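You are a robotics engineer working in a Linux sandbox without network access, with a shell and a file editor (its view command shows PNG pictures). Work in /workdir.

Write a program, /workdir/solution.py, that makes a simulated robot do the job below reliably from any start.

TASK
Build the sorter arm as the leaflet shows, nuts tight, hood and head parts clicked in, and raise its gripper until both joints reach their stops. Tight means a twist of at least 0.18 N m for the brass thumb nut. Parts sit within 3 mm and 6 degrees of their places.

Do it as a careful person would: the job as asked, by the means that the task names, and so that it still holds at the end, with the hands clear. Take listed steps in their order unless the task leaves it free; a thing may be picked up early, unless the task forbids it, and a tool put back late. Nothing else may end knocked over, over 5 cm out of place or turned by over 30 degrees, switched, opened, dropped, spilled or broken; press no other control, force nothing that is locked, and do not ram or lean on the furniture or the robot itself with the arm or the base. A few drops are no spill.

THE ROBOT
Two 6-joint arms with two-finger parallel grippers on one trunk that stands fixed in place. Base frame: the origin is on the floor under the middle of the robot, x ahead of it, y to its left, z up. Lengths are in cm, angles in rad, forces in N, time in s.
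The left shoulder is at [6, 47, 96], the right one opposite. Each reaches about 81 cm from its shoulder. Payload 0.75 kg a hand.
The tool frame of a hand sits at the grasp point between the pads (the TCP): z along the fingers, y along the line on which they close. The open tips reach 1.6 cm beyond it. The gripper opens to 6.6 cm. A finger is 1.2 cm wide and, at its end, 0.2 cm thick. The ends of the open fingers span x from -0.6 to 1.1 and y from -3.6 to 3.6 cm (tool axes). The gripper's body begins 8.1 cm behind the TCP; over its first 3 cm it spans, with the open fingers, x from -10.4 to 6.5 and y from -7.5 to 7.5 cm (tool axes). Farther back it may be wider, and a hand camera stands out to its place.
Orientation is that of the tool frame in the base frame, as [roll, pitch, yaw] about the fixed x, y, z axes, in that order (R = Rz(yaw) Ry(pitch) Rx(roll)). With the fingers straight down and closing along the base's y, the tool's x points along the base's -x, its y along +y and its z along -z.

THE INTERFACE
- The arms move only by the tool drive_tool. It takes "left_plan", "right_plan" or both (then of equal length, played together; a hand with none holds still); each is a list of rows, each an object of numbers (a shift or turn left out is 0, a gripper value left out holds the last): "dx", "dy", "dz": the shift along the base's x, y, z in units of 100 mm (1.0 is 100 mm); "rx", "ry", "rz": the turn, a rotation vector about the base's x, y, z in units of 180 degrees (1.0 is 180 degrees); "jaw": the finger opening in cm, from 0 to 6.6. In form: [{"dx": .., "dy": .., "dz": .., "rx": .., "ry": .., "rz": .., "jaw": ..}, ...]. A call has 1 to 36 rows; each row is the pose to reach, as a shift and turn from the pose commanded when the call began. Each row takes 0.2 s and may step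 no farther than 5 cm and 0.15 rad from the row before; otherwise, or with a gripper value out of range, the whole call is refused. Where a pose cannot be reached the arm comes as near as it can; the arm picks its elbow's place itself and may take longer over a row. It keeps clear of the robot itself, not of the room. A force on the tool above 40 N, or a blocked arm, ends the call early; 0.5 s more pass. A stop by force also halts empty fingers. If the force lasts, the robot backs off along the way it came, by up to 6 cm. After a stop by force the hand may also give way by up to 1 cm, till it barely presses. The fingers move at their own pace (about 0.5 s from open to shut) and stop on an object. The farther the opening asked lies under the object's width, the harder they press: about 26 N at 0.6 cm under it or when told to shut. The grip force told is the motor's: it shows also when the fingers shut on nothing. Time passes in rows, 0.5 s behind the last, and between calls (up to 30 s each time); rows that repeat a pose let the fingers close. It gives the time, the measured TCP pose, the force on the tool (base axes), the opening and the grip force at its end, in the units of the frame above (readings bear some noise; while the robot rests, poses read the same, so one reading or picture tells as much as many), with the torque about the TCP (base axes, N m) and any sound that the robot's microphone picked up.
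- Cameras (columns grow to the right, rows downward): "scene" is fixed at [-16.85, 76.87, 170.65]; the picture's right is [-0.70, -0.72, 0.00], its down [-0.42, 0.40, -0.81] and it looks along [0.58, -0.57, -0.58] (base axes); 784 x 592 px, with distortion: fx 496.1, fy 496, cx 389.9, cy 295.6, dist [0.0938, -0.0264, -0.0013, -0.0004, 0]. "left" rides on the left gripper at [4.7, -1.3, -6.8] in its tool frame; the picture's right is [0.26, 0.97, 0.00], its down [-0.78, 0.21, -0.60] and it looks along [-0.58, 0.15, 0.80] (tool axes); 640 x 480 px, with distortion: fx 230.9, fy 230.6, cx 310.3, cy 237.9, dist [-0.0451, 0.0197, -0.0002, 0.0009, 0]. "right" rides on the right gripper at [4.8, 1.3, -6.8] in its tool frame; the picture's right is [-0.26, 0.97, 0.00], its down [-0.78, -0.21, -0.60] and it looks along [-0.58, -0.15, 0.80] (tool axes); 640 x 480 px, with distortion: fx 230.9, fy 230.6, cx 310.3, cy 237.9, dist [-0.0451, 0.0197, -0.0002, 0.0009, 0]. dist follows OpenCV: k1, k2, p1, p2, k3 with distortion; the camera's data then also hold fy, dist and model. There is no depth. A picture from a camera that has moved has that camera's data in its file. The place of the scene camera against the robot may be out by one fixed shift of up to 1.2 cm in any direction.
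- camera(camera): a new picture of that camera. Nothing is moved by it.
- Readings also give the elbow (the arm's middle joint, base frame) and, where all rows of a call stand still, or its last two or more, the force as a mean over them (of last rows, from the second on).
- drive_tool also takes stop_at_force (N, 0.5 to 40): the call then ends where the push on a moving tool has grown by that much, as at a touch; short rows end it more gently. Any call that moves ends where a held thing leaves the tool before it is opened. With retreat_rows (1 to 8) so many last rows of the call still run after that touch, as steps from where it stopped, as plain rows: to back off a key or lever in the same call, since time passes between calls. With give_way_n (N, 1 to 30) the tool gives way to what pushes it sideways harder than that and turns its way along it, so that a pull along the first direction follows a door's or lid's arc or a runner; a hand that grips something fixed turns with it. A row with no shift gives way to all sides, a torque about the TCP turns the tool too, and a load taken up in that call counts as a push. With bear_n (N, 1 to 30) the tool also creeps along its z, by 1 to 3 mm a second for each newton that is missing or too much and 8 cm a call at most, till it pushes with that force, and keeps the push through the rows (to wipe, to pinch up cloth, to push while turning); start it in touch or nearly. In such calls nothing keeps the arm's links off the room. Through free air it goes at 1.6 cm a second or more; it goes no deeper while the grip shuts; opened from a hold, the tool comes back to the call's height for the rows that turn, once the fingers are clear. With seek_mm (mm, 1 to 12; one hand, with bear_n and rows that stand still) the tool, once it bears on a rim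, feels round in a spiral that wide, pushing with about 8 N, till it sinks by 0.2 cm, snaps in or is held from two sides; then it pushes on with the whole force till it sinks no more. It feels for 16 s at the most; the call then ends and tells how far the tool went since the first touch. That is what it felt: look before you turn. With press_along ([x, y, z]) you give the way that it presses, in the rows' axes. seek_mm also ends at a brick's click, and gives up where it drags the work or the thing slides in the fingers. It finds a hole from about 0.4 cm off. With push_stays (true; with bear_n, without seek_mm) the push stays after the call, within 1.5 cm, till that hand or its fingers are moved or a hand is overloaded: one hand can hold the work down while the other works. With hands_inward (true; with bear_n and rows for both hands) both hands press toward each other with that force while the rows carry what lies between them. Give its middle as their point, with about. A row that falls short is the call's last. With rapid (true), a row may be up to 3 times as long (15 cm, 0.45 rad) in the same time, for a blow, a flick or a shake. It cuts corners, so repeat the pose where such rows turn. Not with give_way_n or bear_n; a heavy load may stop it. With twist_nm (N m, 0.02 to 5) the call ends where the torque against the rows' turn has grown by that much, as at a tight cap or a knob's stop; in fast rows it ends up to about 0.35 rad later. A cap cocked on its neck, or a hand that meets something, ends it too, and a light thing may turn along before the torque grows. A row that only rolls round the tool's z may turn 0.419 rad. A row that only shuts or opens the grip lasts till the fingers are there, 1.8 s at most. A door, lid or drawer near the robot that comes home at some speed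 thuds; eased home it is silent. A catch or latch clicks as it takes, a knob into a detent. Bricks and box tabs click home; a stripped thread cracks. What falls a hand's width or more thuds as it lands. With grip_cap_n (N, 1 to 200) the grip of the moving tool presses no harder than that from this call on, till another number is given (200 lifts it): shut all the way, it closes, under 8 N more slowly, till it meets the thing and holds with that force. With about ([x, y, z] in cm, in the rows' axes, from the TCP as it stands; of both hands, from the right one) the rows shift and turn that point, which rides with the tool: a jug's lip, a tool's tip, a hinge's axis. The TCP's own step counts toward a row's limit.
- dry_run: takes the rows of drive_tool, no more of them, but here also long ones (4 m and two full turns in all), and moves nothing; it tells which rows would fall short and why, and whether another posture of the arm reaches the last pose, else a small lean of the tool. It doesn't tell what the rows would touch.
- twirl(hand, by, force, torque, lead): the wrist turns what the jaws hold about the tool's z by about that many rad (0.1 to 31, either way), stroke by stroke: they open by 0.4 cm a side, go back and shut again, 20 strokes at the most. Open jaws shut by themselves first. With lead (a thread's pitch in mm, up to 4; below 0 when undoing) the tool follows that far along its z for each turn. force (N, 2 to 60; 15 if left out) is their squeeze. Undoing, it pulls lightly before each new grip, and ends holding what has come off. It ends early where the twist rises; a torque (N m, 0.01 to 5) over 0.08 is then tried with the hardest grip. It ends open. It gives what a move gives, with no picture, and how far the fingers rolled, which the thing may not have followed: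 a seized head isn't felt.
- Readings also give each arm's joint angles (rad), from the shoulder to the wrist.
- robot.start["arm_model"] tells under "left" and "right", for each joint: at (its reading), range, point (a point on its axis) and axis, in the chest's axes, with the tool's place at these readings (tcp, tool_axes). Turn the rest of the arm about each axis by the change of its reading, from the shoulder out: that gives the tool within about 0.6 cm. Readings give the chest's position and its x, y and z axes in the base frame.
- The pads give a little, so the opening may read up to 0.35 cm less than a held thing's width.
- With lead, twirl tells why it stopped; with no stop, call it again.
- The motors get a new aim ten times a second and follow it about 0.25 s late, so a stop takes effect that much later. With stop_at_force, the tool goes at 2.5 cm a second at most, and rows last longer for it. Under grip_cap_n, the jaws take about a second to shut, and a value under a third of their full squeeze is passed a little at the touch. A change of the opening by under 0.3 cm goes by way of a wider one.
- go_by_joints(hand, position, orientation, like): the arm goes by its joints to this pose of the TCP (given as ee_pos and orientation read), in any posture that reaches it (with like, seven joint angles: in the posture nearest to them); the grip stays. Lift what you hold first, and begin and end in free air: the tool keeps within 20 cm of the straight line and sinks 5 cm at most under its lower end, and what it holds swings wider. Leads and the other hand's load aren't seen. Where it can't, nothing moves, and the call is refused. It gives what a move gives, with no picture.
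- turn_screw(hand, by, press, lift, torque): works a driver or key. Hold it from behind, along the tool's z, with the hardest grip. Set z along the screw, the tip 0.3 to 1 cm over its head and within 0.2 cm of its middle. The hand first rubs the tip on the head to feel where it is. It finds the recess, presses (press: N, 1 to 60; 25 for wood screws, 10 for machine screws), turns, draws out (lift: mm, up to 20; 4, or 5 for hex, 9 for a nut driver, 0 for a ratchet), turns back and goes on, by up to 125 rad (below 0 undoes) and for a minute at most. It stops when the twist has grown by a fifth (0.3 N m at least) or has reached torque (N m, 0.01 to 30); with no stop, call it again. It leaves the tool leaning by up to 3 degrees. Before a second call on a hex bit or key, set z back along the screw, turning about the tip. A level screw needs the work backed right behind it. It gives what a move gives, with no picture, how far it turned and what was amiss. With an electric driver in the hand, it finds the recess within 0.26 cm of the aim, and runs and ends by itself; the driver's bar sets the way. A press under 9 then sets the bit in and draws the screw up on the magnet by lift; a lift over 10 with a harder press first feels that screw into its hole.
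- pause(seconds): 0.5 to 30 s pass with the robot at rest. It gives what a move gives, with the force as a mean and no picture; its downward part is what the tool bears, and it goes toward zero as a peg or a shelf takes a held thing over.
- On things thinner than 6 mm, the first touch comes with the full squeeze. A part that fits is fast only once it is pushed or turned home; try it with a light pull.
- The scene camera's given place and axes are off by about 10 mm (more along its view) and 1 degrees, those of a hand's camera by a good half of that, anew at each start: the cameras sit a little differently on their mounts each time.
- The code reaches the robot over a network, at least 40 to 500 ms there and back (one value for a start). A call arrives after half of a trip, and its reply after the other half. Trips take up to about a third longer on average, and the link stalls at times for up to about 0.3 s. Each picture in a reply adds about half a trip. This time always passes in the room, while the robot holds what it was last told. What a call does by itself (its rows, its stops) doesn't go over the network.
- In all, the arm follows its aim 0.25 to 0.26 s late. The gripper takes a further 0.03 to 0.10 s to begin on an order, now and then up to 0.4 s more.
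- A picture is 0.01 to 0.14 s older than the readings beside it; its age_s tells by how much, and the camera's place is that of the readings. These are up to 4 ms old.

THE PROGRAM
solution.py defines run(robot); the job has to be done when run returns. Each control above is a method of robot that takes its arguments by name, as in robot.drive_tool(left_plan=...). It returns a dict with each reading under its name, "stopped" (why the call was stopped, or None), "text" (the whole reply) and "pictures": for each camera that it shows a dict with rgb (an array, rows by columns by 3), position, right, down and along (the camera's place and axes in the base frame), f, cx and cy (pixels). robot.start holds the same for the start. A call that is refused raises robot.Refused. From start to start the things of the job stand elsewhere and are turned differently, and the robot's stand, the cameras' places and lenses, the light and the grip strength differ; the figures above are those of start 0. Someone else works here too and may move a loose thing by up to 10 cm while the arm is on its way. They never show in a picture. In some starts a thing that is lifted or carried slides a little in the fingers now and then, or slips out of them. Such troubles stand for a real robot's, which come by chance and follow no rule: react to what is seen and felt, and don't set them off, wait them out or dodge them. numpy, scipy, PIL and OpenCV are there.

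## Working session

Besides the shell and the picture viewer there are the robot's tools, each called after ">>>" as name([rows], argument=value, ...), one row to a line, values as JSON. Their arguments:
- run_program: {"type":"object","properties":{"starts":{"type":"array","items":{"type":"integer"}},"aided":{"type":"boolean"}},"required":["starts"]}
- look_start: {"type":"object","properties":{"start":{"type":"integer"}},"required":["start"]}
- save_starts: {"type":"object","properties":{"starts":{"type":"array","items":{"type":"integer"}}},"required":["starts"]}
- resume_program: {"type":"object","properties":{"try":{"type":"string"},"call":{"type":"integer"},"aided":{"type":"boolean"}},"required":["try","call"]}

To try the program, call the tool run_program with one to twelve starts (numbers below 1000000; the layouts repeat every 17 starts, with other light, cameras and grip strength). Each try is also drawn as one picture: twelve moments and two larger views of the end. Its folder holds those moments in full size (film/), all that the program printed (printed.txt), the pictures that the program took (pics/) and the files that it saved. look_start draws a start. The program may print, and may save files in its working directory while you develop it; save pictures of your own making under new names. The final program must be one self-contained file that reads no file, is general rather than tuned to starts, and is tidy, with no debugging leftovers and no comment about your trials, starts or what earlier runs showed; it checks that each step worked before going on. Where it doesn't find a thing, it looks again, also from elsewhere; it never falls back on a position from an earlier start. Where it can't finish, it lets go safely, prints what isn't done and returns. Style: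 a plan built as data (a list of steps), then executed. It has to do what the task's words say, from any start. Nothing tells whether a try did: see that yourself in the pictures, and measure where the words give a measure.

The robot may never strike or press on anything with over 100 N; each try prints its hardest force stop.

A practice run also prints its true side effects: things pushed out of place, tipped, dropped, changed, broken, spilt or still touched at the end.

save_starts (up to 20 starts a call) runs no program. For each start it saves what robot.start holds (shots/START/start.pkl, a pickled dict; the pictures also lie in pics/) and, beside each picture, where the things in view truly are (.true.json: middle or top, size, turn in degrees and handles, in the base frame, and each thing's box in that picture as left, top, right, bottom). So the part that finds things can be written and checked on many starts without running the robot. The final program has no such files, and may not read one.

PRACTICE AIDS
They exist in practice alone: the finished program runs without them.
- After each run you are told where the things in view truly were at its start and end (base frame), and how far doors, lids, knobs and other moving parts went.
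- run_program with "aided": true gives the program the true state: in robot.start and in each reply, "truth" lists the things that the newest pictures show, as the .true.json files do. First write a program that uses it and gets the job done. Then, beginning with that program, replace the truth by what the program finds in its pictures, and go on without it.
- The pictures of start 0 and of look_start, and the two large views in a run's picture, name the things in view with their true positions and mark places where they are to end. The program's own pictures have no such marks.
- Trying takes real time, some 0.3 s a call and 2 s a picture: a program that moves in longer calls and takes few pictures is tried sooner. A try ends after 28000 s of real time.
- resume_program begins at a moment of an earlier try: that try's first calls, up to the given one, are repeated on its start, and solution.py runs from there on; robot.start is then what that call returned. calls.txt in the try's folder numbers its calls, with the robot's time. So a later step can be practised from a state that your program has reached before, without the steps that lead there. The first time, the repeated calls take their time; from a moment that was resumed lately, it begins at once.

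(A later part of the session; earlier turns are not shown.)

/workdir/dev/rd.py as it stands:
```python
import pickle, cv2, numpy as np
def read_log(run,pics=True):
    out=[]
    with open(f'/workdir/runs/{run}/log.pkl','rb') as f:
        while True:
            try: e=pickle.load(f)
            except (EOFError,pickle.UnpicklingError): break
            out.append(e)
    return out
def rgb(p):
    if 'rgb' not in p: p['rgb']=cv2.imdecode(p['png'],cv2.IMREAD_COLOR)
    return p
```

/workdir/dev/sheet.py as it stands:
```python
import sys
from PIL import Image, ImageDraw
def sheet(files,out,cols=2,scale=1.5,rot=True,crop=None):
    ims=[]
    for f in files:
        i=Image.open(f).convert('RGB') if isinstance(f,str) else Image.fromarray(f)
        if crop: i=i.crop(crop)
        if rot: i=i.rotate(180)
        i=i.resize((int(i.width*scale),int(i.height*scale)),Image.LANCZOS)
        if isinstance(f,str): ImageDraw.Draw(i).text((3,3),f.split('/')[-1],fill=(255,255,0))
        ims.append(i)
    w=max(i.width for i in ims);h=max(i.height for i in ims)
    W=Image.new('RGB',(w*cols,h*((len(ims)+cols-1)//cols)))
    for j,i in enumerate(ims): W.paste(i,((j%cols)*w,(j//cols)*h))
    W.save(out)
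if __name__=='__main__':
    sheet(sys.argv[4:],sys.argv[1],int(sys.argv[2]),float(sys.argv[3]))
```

```bash
cd /workdir; ls dev runs shots v pics start0 start0/pics | head -300 | tr '\n' ' '; cat dev/lib.py
```

```text
dev: aid.py an1.py an2.py an3.py an4.py an5.py an6.py ba0.py basefit.pkl basefit2.pkl body1.py calls.py cams005.pkl colours.pkl crops.py e1.py e2.py e3.py e4.py e5.py e6.py e7.py e8.py ed.py err1.py err2.py fing0.py fing1.py fing2.py fing3.py fitbase.py fitbase2.py fitparts.py fr1.py fr2.py fr3.py full.py geo.py he.py hs.py lag1.py layouts.pkl leaf.py lib.py log.py m1.py m2.py m3.py m4.py mklay.py models0.py models1.py mount16.pkl n1.py n2.py pk.py plot.py rd.py replay.py sb.py sheet.py show.py st1.py t1.py t10.py t11.py t2.py t3.py t4.py t5.py t6.py t7.py t8.py t9.py tint1.py u1.py u2.py u3.py v1.py v2.py xl2.py xlib.py z1.py z2.py z3.py zoom.py  pics:  runs: 002_start1 003_start0 004_start16 005_start16 006_start16 007_start16 007_start4 008_start16 008_start4 009_start17 009_start18 009_start19 009_start20 009_start21 009_start22 009_start23 009_start24 009_start25 010_start16 010_start20 010_start21 011_start16 011_start21 011_start24 012_start16 012_start21 012_start24 013_start16 013_start21 013_start24 014_start16 015_start1 015_start16 015_start5 016_start16 017_start1 017_start11 017_start16 018_start15 019_start1 019_start11 019_start15 019_start16 020_start11 021_start15 022_start100 022_start101 022_start102 022_start103 022_start104 022_start105 022_start106 022_start107  shots: 0 1 10 11 12 13 14 15 16 2 3 4 5 6 7 8 9  start0: pics  start0/pics: 000_left.json 000_left.png 000_right.json 000_right.png 000_scene.json 000_scene.png  v: a.png b.png c.png o1.txt o2.txt sc0.png sc1.png import sys,pickle,glob,time,json
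sys.path.insert(0,'/workdir/dev')
def _load(*names):
    for n in names:
        f=glob.glob(f'/workdir/src/{n}_*.py')[0]
        exec(compile(open(f).read(),f,'exec'),globals())
import os
_load(*[n for n in os.environ.get('MODS','abcdefghi') if glob.glob(f'/workdir/src/{n}_*.py')])
from rd import read_log, rgb as withrgb
from sheet import sheet
from plot import panel, grid
np.set_printoptions(precision=2,suppress=True,linewidth=200)
def campose(p):
    u,_,vt=np.linalg.svd(np.array([p['right'],p['down'],p['along']],float).T); return pose(p['position'],u@vt)
def toolpose(r,side): return pose(r[side+'_ee_pos'],Rotation.from_euler('xyz',r[side+'_orientation']).as_matrix())
def overlay(pic,items,k=3,crop=None,pad=25,size=None,raw=None,turn=True):
    """items: (points in the camera frame, colours)"""
    im=np.clip(pic.rgb if raw is None else raw,0,255).astype('u1')
    px=[pic.pixels(ideal_of(p)) for p,c in items]
    if crop is None: crop=(0,0,640,480)
    elif isinstance(crop,str):
        a=px[0] if len(px[0]) else np.array([[320,200]]); lo=a.min(0)-pad;hi=a.max(0)+pad
        if size: m=(lo+hi)/2;h=(hi-lo).max()/2;lo=m-h;hi=m+h
        crop=(*lo,*hi)
    if size: k=size/(crop[2]-crop[0])
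    M=np.array([[k,0,-k*crop[0]],[0,k,-k*crop[1]]],float)
    im=cv2.warpAffine(im,M,(int(round((crop[2]-crop[0])*k)),int(round((crop[3]-crop[1])*k))),flags=cv2.INTER_CUBIC)
    for a,(p,c) in zip(px,items):
        c=np.broadcast_to(c,(len(a),3))
        for q,cc in zip(a,c): cv2.circle(im,(int((q[0]-crop[0])*k*16),int((q[1]-crop[1])*k*16)),int(16*(1.0 if k<3 else 1.3)),tuple(int(v) for v in cc),-1,cv2.LINE_AA,4)
    return im[::-1,::-1].copy() if turn else im
def fitdots(f):
    if not hasattr(f,'agree') or len(f.agree)!=len(f.outline.points): return (np.zeros((0,3)),(0,0,0))
    return (apply(f.frame,f.outline.points),np.where((f.agree>0.2)[:,None],(0,255,0),np.where((f.outline.telling>0)[:,None],(255,0,255),(0,200,255))))
def label(im,t):
    for i,s in enumerate(t.split('\n')):
        cv2.putText(im,s,(3,13+14*i),0,0.45,(0,0,0),3);cv2.putText(im,s,(3,13+14*i),0,0.45,(255,255,0),1)
    return im
def bundle(make,par,free,views,iters=6,reaches=None,psig=0.5,verbose=True):
    """views: dicts pic, frame (solid in the camera), others(callable or list), sig; fits the free parameters and all the frames"""
    names=list(free); p0=np.array([par[n] for n in names])
    for it in range(iters):
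        reach=(reaches or [4,4,3,3,2,2,2,2,2,2])[it]
        S=Solid(make(par)); dC=[]
        for n in names:
            q=dict(par);q[n]+=1e-3; dC.append((np.concatenate([np.r_[p[1],p[2]] for p in make(q)])-S.corners)/1e-3)
        dC=np.array(dC); K=len(names); A=np.eye(K)/psig**2; b=(p0-np.array([par[n] for n in names]))/psig**2; back=[]; rs=[]
        for v in views:
            pic=v['pic']; o=Outline(pic,S,v['frame'],v.get('others',()),2.5)
            if len(o.points)<10: back.append(None); continue
            off,q=o.measure(pic,v['frame'],reach)
            if 'mask' in v: q=q*v['mask'](o)
            P=apply(v['frame'],o.points); al=(ideal_of(P)*o.normal).sum(1); rate=np.c_[o.normal,-al]*(pic.focal/P[:,2:])
            c=P.mean(0); Jv=np.c_[rate,np.cross(P-c,rate)]; e=S.edges[o.edge]
            dP=dC[:,e[:,0]]*(1-o.share)[:,None]+dC[:,e[:,1]]*o.share[:,None]
            Jp=np.einsum('knj,nj->nk',dP,rate@v['frame'][:3,:3])
            w=q/(1+(off/(0.4*reach))**2)**2; rs.append(off[q>0.3])
            H=(Jv.T*w)@Jv+np.diag(1/np.array(v.get('sig',[1,1,1,.1,.1,.1]))**2); B=(Jv.T*w)@Jp; g=(Jv.T*w)@off; Hi=np.linalg.inv(H)
            A+=(Jp.T*w)@Jp-B.T@Hi@B; b+=(Jp.T*w)@off-B.T@Hi@g; back.append((Hi,B,g,c))
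        d=np.linalg.solve(A,b)
        for n,x in zip(names,d): par[n]+=x
        for v,k in zip(views,back):
            if k is None: continue
            s=k[0]@(k[2]-k[1]@d); v['frame']=nudged(pose(k[3]),s)@pose(-k[3])@v['frame']
        if verbose: print('it',it,'median |r|',np.median(abs(np.concatenate(rs))).round(3),len(np.concatenate(rs)))
    sd=np.sqrt(np.diag(np.linalg.inv(A)))
    print('  '.join(f'{n}={par[n]:.2f}'+(f'(~{s:.2f})' if s>0.03 else '') for n,s in zip(names,sd)))
    return par
def joints(r,side): return np.array(r[side+'_joint angles'])[[0,1,3,4,5,6]]
def chain(side): return Chain([6,47 if side=='left' else -47,96],-1 if side=='left' else 1)
def truebase(r):
    b=[t for t in r['truth'] if t['name']=='sorter arm base'][0]
    return pose([*b['centre'][:2],75.6],rot_z(b['yaw']*DEG))
def shots_of(L):
    """yields (entry, side, picture data, last readings)"""
    last=None
    for e in L:
        if 'left_finger_gap' in e['r']: last=e['r']
        if e['name']=='camera':
            s=e['kw']['camera']; yield e,s,withrgb(e['r']['pictures'][s]),last
NAMES={'large servo':'large servo','servo strap':'strap','turret servo':'turret servo','servo board':'servo board','battery pack':'battery','brass thumb nut':'thumb nut','board hood':'hood','wrist servo':'wrist servo','wrist camera':'wrist camera','claw gripper':'claw'}
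CENTRE={'large servo':(0,.35,1.25),'strap':(0,0,.3),'thumb nut':(0,0,.7),'turret servo':(0,0,3),'wrist servo':(0,0,1.6),'servo board':(0,0,.8),'battery':(0,0,1),'hood':(0,0,1.5),'wrist camera':(.3,0,2.2),'claw':(2.3,0,1.1)}
def truth_parts(things):
    return [(NAMES[t['name']],pose(t['centre'],rot_z(t['yaw']*DEG))@pose(-np.array(CENTRE[NAMES[t['name']]])),t.get('tilt',0)) for t in things if t['name'] in NAMES]
def layout(n):
    lay=pickle.load(open('/workdir/dev/layouts.pkl','rb'))
    if n%17 in lay: return lay[n%17]
    out=[]
    for c in ('scene','left','right'):
        for t in json.load(open(f'/workdir/shots/{n%17}/pics/000_{c}.true.json'))['things']:
            if not any(u['name']==t['name'] and norm(np.subtract(u['centre'],t['centre']))<0.5 for u in out): out.append(t)
    return out
class Replay:
    def __init__(s,L): s.start=L[0]['r']; s.next=None
    def camera(s,camera): return s.next
def replay_survey(run):
    L=read_log(run); R=Replay(L); b=Bench(R); views=[]; known=False
    for e in L[1:]:
        if e['name']!='camera':
            for a in b.arms: a.take(e['r'])
            continue
        s=e['kw']['camera']; a=b.arms[s=='right']; withrgb(e['r']['pictures'][s]); R.next=e['r']; v=b.look(a)
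        if e['tag']=='first':
            a.mount=inv(fit_mount(v).frame); f=(known and b.sight_base(v)) or b.search_base(v); known=known or bool(f)
        else: f=b.sight_base(v)
        v.fit=f; views.append(v)
    return b,views
exec(open('/workdir/dev/log.py').read()); exec(open('/workdir/dev/aid.py').read())
def note(*a): print(*[_fmt(x) for x in a])
def mark(*a): pass
def keep(*a): pass
class Dummy:
    def __init__(s): s.start={}; s.truth=[]; s.seen=[]; s.n=0
def load(run,n=None):
    if n is None: n=max(int(os.path.basename(f)[:-4]) for f in glob.glob(f'/workdir/runs/{run}/ck/*.pkl'))
    _S['robot']=r=Dummy(); return restore(Worker,r,pickle.load(open(f'/workdir/runs/{run}/ck/{n}.pkl','rb')))
@functools.lru_cache(None)
def picfiles(run):
    calls=[e['n'] for e in read_log(run) if e['name']=='camera']
    files=sorted(glob.glob(f'/workdir/runs/{run}/pics/*.png'),key=lambda f:int(os.path.basename(f).split('_')[0]))
    files=[f for f in files if not os.path.basename(f).startswith('000')]
    return dict(zip(calls[::-1],files[::-1]))
def picdata(run,n):
    f=picfiles(run)[n]
    d=json.load(open(f[:-4]+'.json')); d['rgb']=cv2.imread(f)[...,::-1].copy(); return d
def read_fits(run):
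    out=[]
    with open(f'/workdir/runs/{run}/fits.pkl','rb') as f:
        while True:
            try: out.append(pickle.load(f))
            except (EOFError,pickle.UnpicklingError): return out
def offset(run): return 0
def at_look(run,n):
    _S['robot']=r=Dummy(); b=restore(Worker,r,pickle.load(open(f'/workdir/runs/{run}/ck/{n}.look','rb'))); r.n=n
    side=picfiles(run)[n].split('_')[-1][:-4]; arm=b.arms[side=='right']
    return b,View(arm,picdata(run,n),b.tints[side])
```

```bash
cd /workdir && cat dev/leaf.py; cat dev/show.py; cat dev/t9.py; cat dev/tint1.py; cat dev/m4.py; nproc; free -g
```

```text
from geo import *
import glob
from sheet import sheet
up=np.array([0.535,0,0.845])
fs=sorted(glob.glob('../runs/004_start16/l_*.pkl'))
out=[]
for v in (21.5,13,4.5):
  for y in (18.5,9,-0.5,-10):
    d=pickle.load(open(f'../runs/004_start16/l_{v}_{y}.pkl','rb'))
    c=Cam(list(d['pictures'].values())[0])
    a,b=np.meshgrid(np.linspace(8,-8,640),np.linspace(6,-6,480))
    P=np.array([56,y,75.])+up*(v+b.reshape(-1,1))+np.array([0,1,0])*a.reshape(-1,1)
    uv=c.proj(P).reshape(480,640,2).astype('f4')
    out.append(cv2.remap(c.rgb,uv[...,0],uv[...,1],cv2.INTER_CUBIC))
sheet(out[:4],'../v/a.png',2,1.5,False)
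sheet(out[4:8],'../v/b.png',2,1.5,False)
sheet(out[8:],'../v/c.png',2,1.5,False)
from lib import *
# usage: show.py [size] run:n[:tag] ...   (n negative: from the end)
args=sys.argv[1:]; size=int(args.pop(0)) if args[0].isdigit() else 400; ims=[]; run=None
for a in args:
    p=a.split(':')
    if '_' in p[0]: run=p.pop(0).replace('_','_start'); F=read_fits(run)
    n=int(p[0]); mode=p[1] if len(p)>1 else ''
    if n<0: n=sorted({f['n'] for f in F})[n]
    fs=[f for f in F if f['n']==n]; d=picdata(run,n); pic=Picture(d)
    items=[(f['points'],np.where((f['agree']>0.2)[:,None],(0,255,0),np.where((f['telling']>0)[:,None],(255,0,255),(0,200,255)))) for f in fs[::-1]]
    if mode=='full' or not items: im=overlay(pic,items,crop=(0,0,640,480),size=size,raw=d['rgb'])
    else:
        if 'r' in mode: items=[(items[0][0],items[0][1])]; 
        im=overlay(pic,items,crop='auto',size=size,raw=np.clip(255*(d['rgb']/255.)**0.75,0,255),pad=60 if 'w' in mode else 25)
        if 'r' in mode:
            px=pic.pixels(ideal_of(items[0][0])); pad=60 if 'w' in mode else 25; lo=px.min(0)-pad;hi=px.max(0)+pad;m=(lo+hi)/2;h=(hi-lo).max()/2
            im=overlay(pic,[],crop=(*(m-h),*(m+h)),size=size,raw=np.clip(255*(d['rgb']/255.)**0.75,0,255))
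    ims.append(label(im,f"{run[-2:]}:{n} "+' '.join(f"{f['merit']:.2f}" for f in fs)))
sheet(ims,'/workdir/v/a.png',max(1,min(len(ims),1600//size)),1,False)
from t6 import *
ORDER=[TURRET_POCKET,BATTERY_BAY]+SEATS[2:]
for n in map(int,sys.argv[1:]):
    b=bench_of(n); t0=time.time(); print(n,end=' ')
    for seat in ORDER:
        k=KINDS[seat.kind]; P=b.loose(k); s=seat.kind[:2]+seat.kind[-2:]
        if not P: print(s,'absent',end=' | '); continue
        p=P[0]
        try:
            for i in range(3):
                t=time.time(); l,p=best_of([(l.cost,l,p) for l,p in [(plan_leg(b,p,seat),p) for p in P]],'none'); P=[p]; s+=f' {l.arm.side[0]}{describe(l.grasp)}={l.cost:.1f}'+(f'[{time.time()-t:.0f}s]' if time.time()-t>8 else '')
                if l.rest is None: break
                p.frame=l.rest; r=inv(b.base.frame)@l.rest; s+=f'>({r[0,3]:.0f},{r[1,3]:.0f})'
            p.frame=b.base.frame@seat.frame; p.seat=seat
            if seat.threaded: a,ax=plan_spin(b,p); s+=f' spin {a.side[0]}{tilt_of(pose(axes=ax@DOWN))/DEG:.0f}'
            if seat.clicks: a,g=plan_press(b,p); s+=f' press {a.side[0]}{tilt_of(g@pose(axes=DOWN))/DEG:.0f}'
        except Trouble as e: s+=' FAIL '+str(e)
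        print(s,end=' | '); p.frame=b.base.frame@seat.frame; p.seat=seat
    try:
        a,al,fl=plan_lift(b); T=hook(b.base.frame,al,fl,0); print('lift',a.side[0],al,'cam up' if T[2,0]>0 else 'cam down',a.angles_for(T),end=' ')
    except Trouble as e: print('FAIL',e)
    print(f'{time.time()-t0:.0f}s')
from lib import *
def tint2(rgb,lo=0.6):
    rgb=cv2.GaussianBlur(rgb.astype('f4'),(0,0),0.6)
    r,g,b=np.moveaxis(np.log(rgb+8),2,0); bright=rgb.max(2); light=bright/np.percentile(bright[::4,::4],85)
    warm,sunny=r-g,g-b
    desk=(light>lo)&(bright<245)&(np.hypot(warm,sunny)<0.55)
    return np.median(warm[desk]),np.median(sunny[desk])
for d in sorted(glob.glob('/workdir/runs/0[12]*')):
    run=os.path.basename(d)
    if not os.path.exists(d+'/ck/16.look') : continue
    n0=int(run.split('start')[1]); h=[f for k,f,t in truth_parts(layout(n0)) if k=='hood'][0]
    out=[]
    for n in (16,18,20,22):
        try: b,v=at_look(run,n)
        except Exception as e: continue
        if v.arm.side!='right': continue
        rgb=picdata(run,n)['rgb']; P=apply(inv(v.eye)@h,np.array([(x,y,2.9) for x in (-2,0,2) for y in (-1,0,1)]))
        ring=apply(inv(v.eye)@h,np.array([(x,y,0) for x in (-6,0,6) for y in (-5,5)]))
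        if not v.picture.shows(P).all(): continue
        pic=Picture(picdata(run,n),(0,0))
        c=[np.median(sample(m,pic.pixels(ideal_of(P))[None])) for m in pic.colours]
        t=[np.median(sample(m,pic.pixels(ideal_of(ring))[None])) for m in pic.colours]
        out.append((*c,*t,*tint2(rgb),np.percentile(rgb.max(2),85)))
    if out: print(run,'old',np.array(b.tints['right']),'new',np.array(tint2(picdata(run,6)['rgb'])),'| hood,tray,tint,level',np.median(out,0))


def strip(b, seat):
    nut = b.part_in(seat); arm, axes = plan_spin(b, nut)
    goal = spin_pose(b.base.frame @ seat.frame, axes)
    b.travel(arm, raised(goal, 2), NUT_OPEN); b.nut_height(arm, nut); arm.settle(spin_pose(b.base.frame @ seat.frame, axes)); arm.relax(); arm.grip(0.0)
    for k in range(45):
        if arm.roll(0.02 if k < 4 else 0.05, rest=4): break
        note('  strip', f'{arm.angles[5]:.3f} lag {arm.angles[5] - arm.aim[5]:.3f} tw {arm.twist:.3f}', arm.gap, arm.force)
        if arm.gap < 2.3 or norm(arm.force[:2]) > 8: break
    arm.relax(); arm.grip(NUT_OPEN); arm.glide(raised(arm.tool, 3))

def run(robot):
    execute(robot, PLAN[:2] + PLAN[6:12] + [Step('strip', strip, STUDS[1])] + PLAN[-2:-1])
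2
               total        used        free      shared  buff/cache   available
Mem:               3           0           3           0           0           3
Swap:              0           0           0
```

View /workdir/start0/pics/000_scene.png

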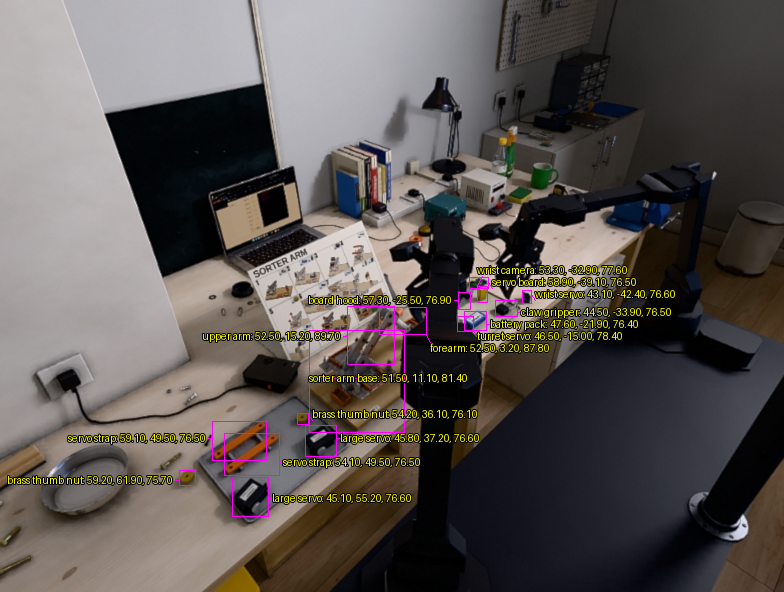

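```bash
cd /workdir/dev && python leaf.py && python - <<'E'
import cv2
a=cv2.imread('../v/a.png');print(a.shape)
cv2.imwrite('../v/a.png',cv2.resize(a,None,fx=0.7,fy=0.7,interpolation=cv2.INTER_AREA))
E
```

```text
(1440, 1920, 3)
```

View /workdir/v/a.png

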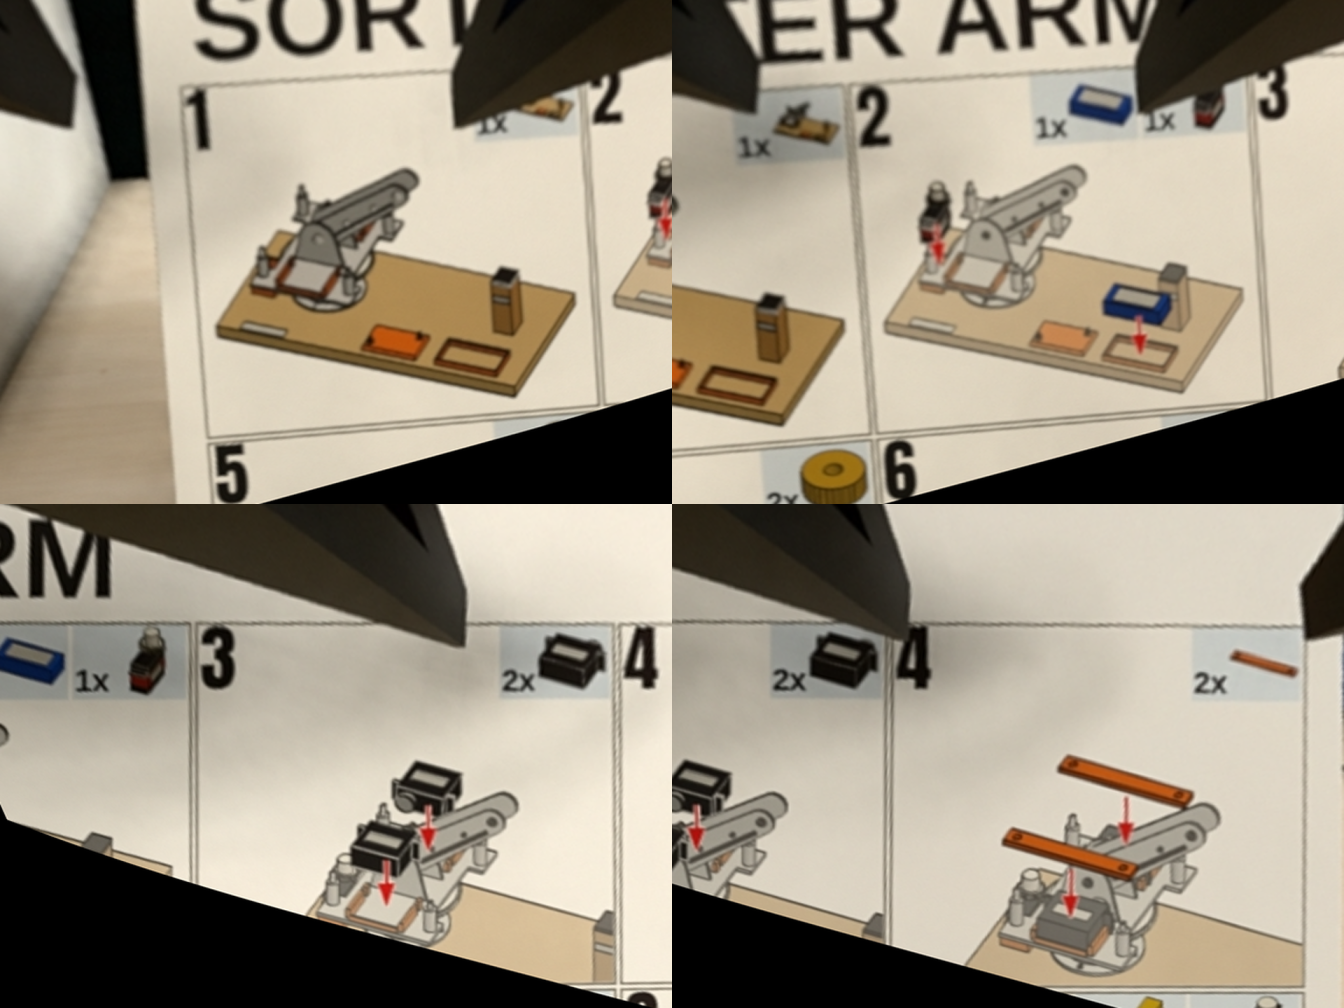

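```bash
cd /workdir && awk '$1>=290 && $1<=345' runs/022_start107/notes.txt | cut -c1-190; cd dev; python show.py 780 022_107:315:full 321:full
```

```text
293   see 0.69 0.87 [1.5 2.3 27.3|0.8 -0.6 -0.4] T[0.7 2.0 28.3|t11 -1.0] F-1
298   touch 0.64 0.83 [1.2 0.0 -0.3|-1.1 0.1 0.1] T[0.7 -0.0 0.3|t10 -0.0] F14
302  done 0.94 [0.3 -0.7 -1.1|0.3 0.1 -0.2] T[-0.5 -1.0 -0.5|t0 0.0]
302 MARK 5 step
302 large servo left 90/3 0.77 
306  turn 0.95 0.50 133.39 24.36
309  at 0.87 [0.4 0.6 -0.4|0.0 -0.4 -0.1]
309  turn 0.87 0.45 130.09 13.64
312  held 0.84 [-0.2 0.1 0.1|-0.1 0.3 0.0] -0.04
312 MARK 5 held
315   see 0.34 0.84 [0.1 1.0 25.7|-0.1 0.3 -0.2] T[-0.5 2.0 26.5|t1 0.0] F-0
317 TROUBLE large servo 2 in its cradle the base is not where it was
317 MARK 5 trouble
319 MARK 5 held
321   see 0.38 0.82 [-0.5 -0.9 26.7|-0.3 0.2 0.3] T[-0.5 1.0 26.5|t1 0.0] F-1
323 TROUBLE large servo 2 in its cradle the base is not where it was
323 MARK 5 trouble
325 MARK 5 held
327   see 0.34 0.85 [1.1 1.0 27.7|0.3 -0.1 -0.1] T[0.5 2.0 28.5|t1 0.0] F-0
330 TROUBLE large servo 2 in its cradle the base is not where it was
330 MARK 5 trouble
332 MARK 5 held
334   see 0.36 0.82 [-0.6 -0.4 26.5|-0.2 0.2 0.4] T[-0.5 1.0 26.5|t1 0.0] F-1
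336 TROUBLE large servo 2 in its cradle the base is not where it was
336 MARK 5 trouble
338 MARK 5 held
340   see 0.37 0.82 [-0.7 -0.2 26.3|-0.2 -0.1 -0.1] T[-1.5 1.0 26.5|t1 0.0] F-1
344 TROUBLE large servo 2 in its cradle the base is not where it was
344 MARK 5 trouble
```

View /workdir/v/a.png

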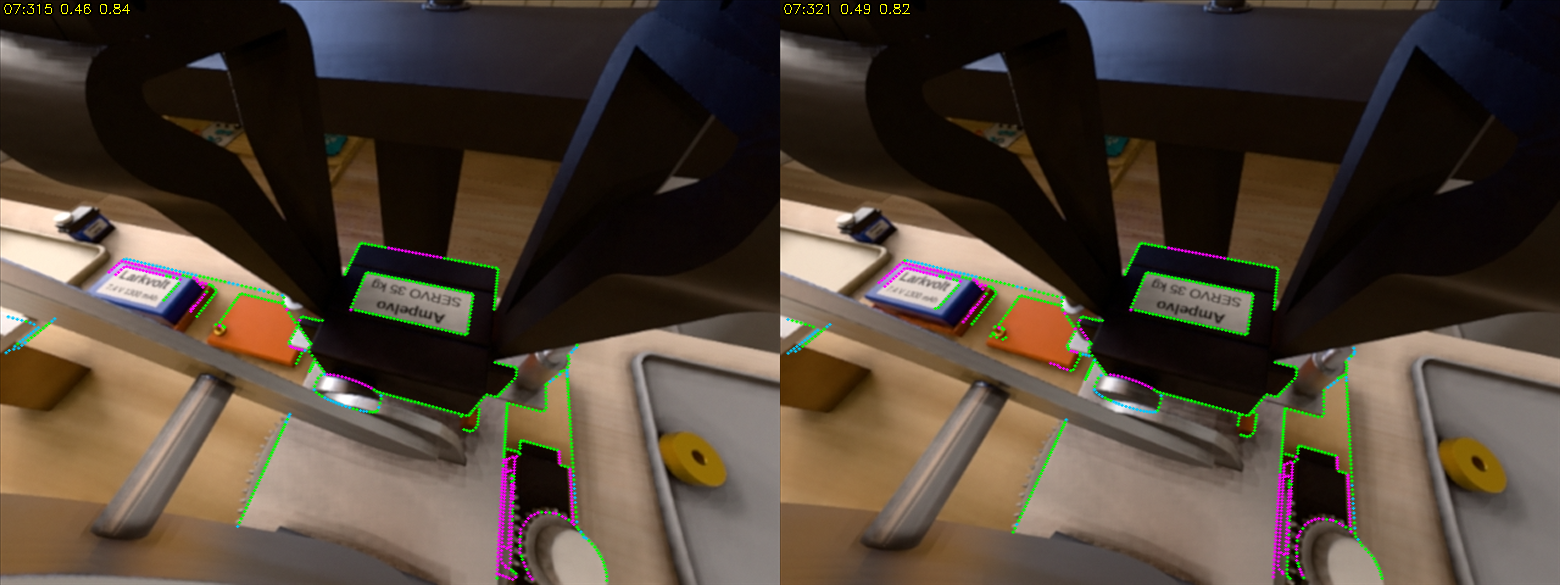

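```bash
cd /workdir && awk '$1>=470 && $1<=720' runs/022_start107/notes.txt | cut -c1-150 | grep -v MARK | head -130
```

```text
470   first q6 -0.73 tw 0.075 gap 2.41 [2.70 -1.60 3.20] [1.67 0.98 10.81]
471   first q6 -1.83 tw 0.072 gap 2.46 [6.00 -3.10 -0.20] [1.30 -0.30 9.14]
472   first q6 -2.19 tw 0.048 gap 2.46 [4.70 -3.10 -3.30] [1.15 -0.60 8.79]
473   touch 0.59 0.61 [0.9 -0.7 -0.3|-1.8 -1.3 -0.5] T[0.0 -0.2 0.0|t0 3.0] F-3
474   relaxed q6 -2.19 tw 0.002 gap 2.46 [5.70 -3.50 -3.20] [1.15 -0.51 8.89]
475   pulled q6 -2.19 tw 0.052 gap 2.46 [-4.60 2.80 -16.90] [-0.65 -4.41 9.70]
476   touch 0.58 0.59 [0.9 -1.1 -0.4|-2.9 -1.0 -1.1] T[0.2 0.3 0.0|t0 2.0] F-17
479 spin left 9.00
482  done 0.57 [-0.2 -0.2 4.5|0.1 -0.0 -0.0] T[0.2 0.3 5.5|t0 2.0]
485   shut q6 2.20 tw -0.058 gap 2.52 [0.80 -0.60 -0.60] [0.27 -0.70 10.88]
489  done 0.56 [-0.1 -0.2 4.6|0.1 0.1 -0.0] T[0.2 0.3 5.5|t0 2.0]
493   shut q6 2.20 tw -0.026 gap 2.55 [-3.30 1.70 -7.00] [-1.93 -0.79 13.85]
494   roll q6 0.01 tw 0.068 gap 2.45 [1.20 0.90 2.80] [0.56 1.23 14.52]
495   roll q6 -2.19 tw 0.030 gap 2.55 [3.60 -1.10 3.60] [0.32 -1.96 14.35]
498  done 0.59 [0.5 -0.0 4.9|0.1 0.0 -0.1] T[0.2 0.3 4.5|t0 -3.0]
503   shut q6 2.21 tw 0.019 gap 2.49 [3.80 -2.00 1.00] [1.76 0.04 17.32]
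504    ! stopped in row 6 (left hand): the held thing left the tool; the commanded pose is now the measured one
505   roll q6 0.64 tw 0.003 gap 0.00 [3.30 -2.90 -0.30] [17.62 -11.88 15.81]
509  done 0.56 [0.2 0.2 4.4|0.1 0.0 -0.1] T[-1.0 -2.2 4.5|t0 4.0]
512   shut q6 2.20 tw 0.047 gap 2.54 [1.30 -0.90 5.00] [0.55 -0.13 16.61]
513   roll q6 0.00 tw 0.032 gap 2.49 [-1.30 1.00 5.40] [0.80 1.05 16.63]
514   roll q6 -2.19 tw 0.008 gap 2.47 [-0.60 1.50 6.00] [0.58 -2.54 16.06]
517  done 0.58 [0.7 0.1 4.2|0.0 0.1 -0.0] T[0.0 -2.2 3.5|t0 -2.0]
518   shut q6 2.20 tw -0.021 gap 2.55 [-3.20 3.00 -0.70] [0.21 -0.09 16.82]
519   roll q6 -0.00 tw -0.024 gap 2.48 [-1.10 1.10 4.00] [0.88 1.05 17.20]
520   roll q6 -2.19 tw 0.032 gap 2.52 [-3.60 1.70 2.20] [0.72 -2.20 15.78]
523  done 0.58 [0.7 0.1 3.6|0.0 0.1 -0.0] T[0.0 -2.2 3.5|t0 -2.0]
524   shut q6 2.20 tw 0.018 gap 2.42 [-0.20 0.00 0.90] [3.20 0.06 16.85]
525    ! stopped in row 4 (left hand): the torque grew by the amount asked; the commanded pose is now the measured one
526   roll q6 1.10 tw 0.001 gap 0.67 [-0.30 -1.30 2.00] [8.75 -11.20 13.01]
530  done 0.48 [0.6 0.5 3.1|-0.0 0.1 0.0] T[0.0 -1.2 3.5|t0 -1.0]
533   shut q6 2.20 tw -0.019 gap 2.55 [-2.00 1.30 0.60] [-0.09 -0.34 14.23]
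534   roll q6 0.01 tw 0.074 gap 2.46 [-1.60 1.30 0.40] [0.63 0.52 14.12]
535   roll q6 -2.19 tw 0.022 gap 2.51 [-5.20 3.30 -3.70] [0.45 -1.58 13.58]
538  done 0.58 [0.9 0.3 2.8|-0.1 0.1 0.3] T[0.0 -1.2 2.5|t0 -1.0]
539   shut q6 2.20 tw -0.033 gap 2.59 [-3.20 1.10 -0.10] [-0.58 -0.19 14.18]
540   roll q6 0.01 tw 0.053 gap 2.47 [-6.10 4.70 0.40] [-0.13 -0.54 14.49]
541   roll q6 -2.19 tw 0.056 gap 2.53 [-3.60 2.00 0.60] [0.39 -1.09 14.01]
544  done 0.58 [0.5 0.3 1.8|0.0 0.1 0.5] T[0.0 -1.2 1.5|t0 0.0]
549   shut q6 2.20 tw -0.019 gap 2.48 [-1.00 0.40 2.20] [1.98 -0.33 18.54]
553  done 0.57 [0.1 0.4 1.0|-0.0 0.0 0.5] T[0.0 -1.2 1.5|t0 4.0]
558   shut q6 2.20 tw -0.022 gap 2.49 [1.90 -0.90 1.00] [1.30 -0.25 14.57]
559   roll q6 0.00 tw 0.015 gap 2.45 [-2.00 1.90 1.70] [0.79 1.29 14.45]
560   roll q6 -2.19 tw 0.037 gap 2.51 [-5.10 3.90 1.20] [0.67 -2.34 13.55]
563  done 0.59 [0.5 0.3 1.0|-0.1 0.1 0.5] T[0.0 -1.2 1.5|t0 -2.0]
564   shut q6 2.20 tw 0.028 gap 2.41 [0.30 -0.20 -0.30] [3.78 0.28 13.84]
565    ! stopped in row 5 (left hand): the held thing left the tool; the commanded pose is now the measured one
566   roll q6 0.89 tw 0.014 gap 0.00 [1.20 -0.90 0.50] [16.42 -9.83 15.64]
570  done 0.60 [0.1 0.8 0.4|-0.1 0.1 0.5] T[1.0 -0.2 1.5|t0 4.0]
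577   shut q6 2.21 tw -0.008 gap 0.00 [1.20 -0.40 -0.10] [2.50 0.93 24.86]
581  done 0.60 [-0.0 0.7 0.2|-0.0 0.0 0.5] T[1.0 -1.2 1.5|t0 1.0]
585   shut q6 2.19 tw -0.008 gap 2.60 [0.50 0.20 -0.50] [-1.23 -0.02 9.08]
586   roll q6 -0.00 tw 0.043 gap 2.47 [4.40 -1.90 4.30] [1.04 1.55 10.53]
587   roll q6 -2.20 tw 0.019 gap 2.51 [-3.20 2.20 0.70] [0.73 -1.68 10.62]
590  done 0.56 [0.6 0.4 0.3|-0.1 0.1 0.4] T[1.0 -1.2 0.5|t0 -2.0]
595   shut q6 2.21 tw -0.006 gap 0.01 [2.00 -0.70 -0.30] [2.58 0.48 22.00]
599  done 0.60 [0.1 0.6 -0.5|-0.0 0.0 0.5] T[1.0 -1.2 0.5|t0 -5.0]
604   shut q6 2.20 tw 0.032 gap 0.00 [0.60 -0.60 0.40] [0.04 2.40 20.96]
608  done 0.57 [0.1 0.6 -0.5|0.0 0.0 0.5] T[1.0 -1.2 0.5|t0 -2.0]
612   shut q6 2.20 tw -0.014 gap 2.49 [-3.00 2.00 -0.10] [1.12 -0.14 16.73]
613    ! stopped in row 5 (left hand): the held thing left the tool; the commanded pose is now the measured one
614   roll q6 1.24 tw 0.009 gap 0.00 [-3.60 2.10 -1.00] [13.72 -7.36 19.16]
618  done 0.66 [-0.2 0.7 -0.5|-0.1 0.0 0.5] T[1.0 -1.2 0.5|t0 -2.0]
624   tight 2.177 lag 0.006 tw 0.071 2.48 [-0.80 0.90 0.50]
625   tight 2.153 lag 0.012 tw 0.032 2.48 [-5.00 3.30 -0.30]
626   tight 2.121 lag 0.009 tw 0.016 2.48 [-1.70 1.00 -0.50]
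627   tight 2.087 lag 0.005 tw 0.057 2.45 [3.00 -2.50 2.00]
628   tight 2.056 lag 0.005 tw 0.047 2.45 [1.00 -1.10 0.40]
629   tight 2.024 lag 0.002 tw -0.014 2.44 [2.50 -0.50 0.30]
630   tight 1.996 lag 0.005 tw 0.042 2.44 [4.00 -2.30 0.50]
631   tight 1.966 lag 0.005 tw 0.028 2.43 [-0.30 -0.70 0.50]
632   tight 1.934 lag 0.002 tw -0.010 2.43 [-0.30 -0.50 -0.10]
633   tight 1.910 lag 0.009 tw 0.006 2.45 [0.70 -0.30 0.10]
634   tight 1.879 lag 0.007 tw 0.001 2.45 [-2.80 1.10 -0.30]
635   tight 1.844 lag 0.003 tw 0.027 2.45 [-2.50 0.80 0.70]
636   tight 1.817 lag 0.006 tw 0.036 2.45 [-2.00 1.20 0.70]
637   tight 1.784 lag 0.003 tw 0.031 2.45 [-5.50 2.00 -0.80]
638   tight 1.762 lag 0.010 tw -0.012 2.45 [-5.60 3.10 -0.30]
639   tight 1.727 lag 0.006 tw 0.038 2.45 [-6.10 3.20 -0.80]
640   tight 1.698 lag 0.006 tw 0.030 2.45 [2.30 -1.50 4.80]
641   tight 1.666 lag 0.005 tw 0.053 2.45 [2.00 -1.60 5.50]
644   shut q6 1.66 tw -0.016 gap 0.00 [2.70 -2.50 1.00] [5.40 -0.25 23.72]
648  done 0.64 [0.1 1.0 -0.3|-0.3 0.2 0.6] T[0.8 -0.6 0.5|t0 0.0]
652    ! stopped in row 3 (left hand): the held thing left the tool; the commanded pose is now the measured one
653   shut q6 2.19 tw -0.031 gap 0.01 [3.10 -1.80 0.60] [6.83 -2.36 25.11]
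657  done 0.61 [0.3 0.9 -0.3|-0.4 0.1 0.6] T[0.8 -0.6 0.5|t0 -2.0]
662   shut q6 2.19 tw -0.020 gap 2.51 [3.50 -1.50 5.40] [2.33 0.04 15.69]
663    ! stopped in row 4 (left hand): the held thing left the tool; the commanded pose is now the measured one
664   roll q6 0.98 tw 0.000 gap 0.00 [4.10 -3.50 0.10] [16.55 -7.36 19.17]
668  done 0.71 [0.1 1.2 -0.2|-0.3 0.1 0.6] T[0.8 -0.6 0.5|t0 4.0]
676   shut q6 2.21 tw -0.014 gap 0.00 [5.60 -2.30 0.90] [2.26 3.25 27.40]
680  done 0.58 [0.5 1.0 0.2|-0.4 0.2 0.5] T[0.8 -0.6 0.5|t0 4.0]
684   shut q6 2.20 tw -0.040 gap 2.55 [-1.90 2.00 -0.10] [-0.03 -1.19 11.61]
685   roll q6 -0.00 tw 0.064 gap 2.47 [-9.00 5.20 0.40] [-0.12 -0.84 11.67]
686   roll q6 -2.19 tw 0.043 gap 2.53 [-4.20 3.70 -0.10] [-0.18 -3.29 11.56]
690  done 0.52 [0.5 0.3 -0.4|-0.1 0.1 0.5] T[0.8 -0.6 0.5|t0 0.0]
694   shut q6 2.19 tw -0.019 gap 0.00 [2.50 -1.20 -0.10] [0.96 2.08 22.02]
698  done 0.57 [0.3 0.3 -0.7|-0.2 0.1 0.5] T[0.8 -0.6 0.5|t0 0.0]
703   shut q6 2.19 tw 0.006 gap 0.03 [6.30 -4.50 0.60] [1.01 1.10 21.05]
707  done 0.61 [0.2 0.7 -0.5|-0.2 0.1 0.5] T[0.8 -0.6 0.5|t0 1.0]
712   shut q6 2.20 tw 0.023 gap 2.59 [6.90 -4.00 3.20] [0.25 0.27 8.83]
713    ! stopped in row 7 (left hand): the torque grew by the amount asked; the commanded pose is now the measured one
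714   roll q6 0.23 tw 0.012 gap 2.50 [3.10 -1.30 -3.70] [0.29 0.64 12.29]
716 TROUBLE thumb nut 1 tight the nut does not get tight
718 spin left 10.00
720  done 0.59 [0.3 0.1 -0.9|0.0 0.1 0.6] T[0.8 -0.6 -0.5|t0 3.0]
```

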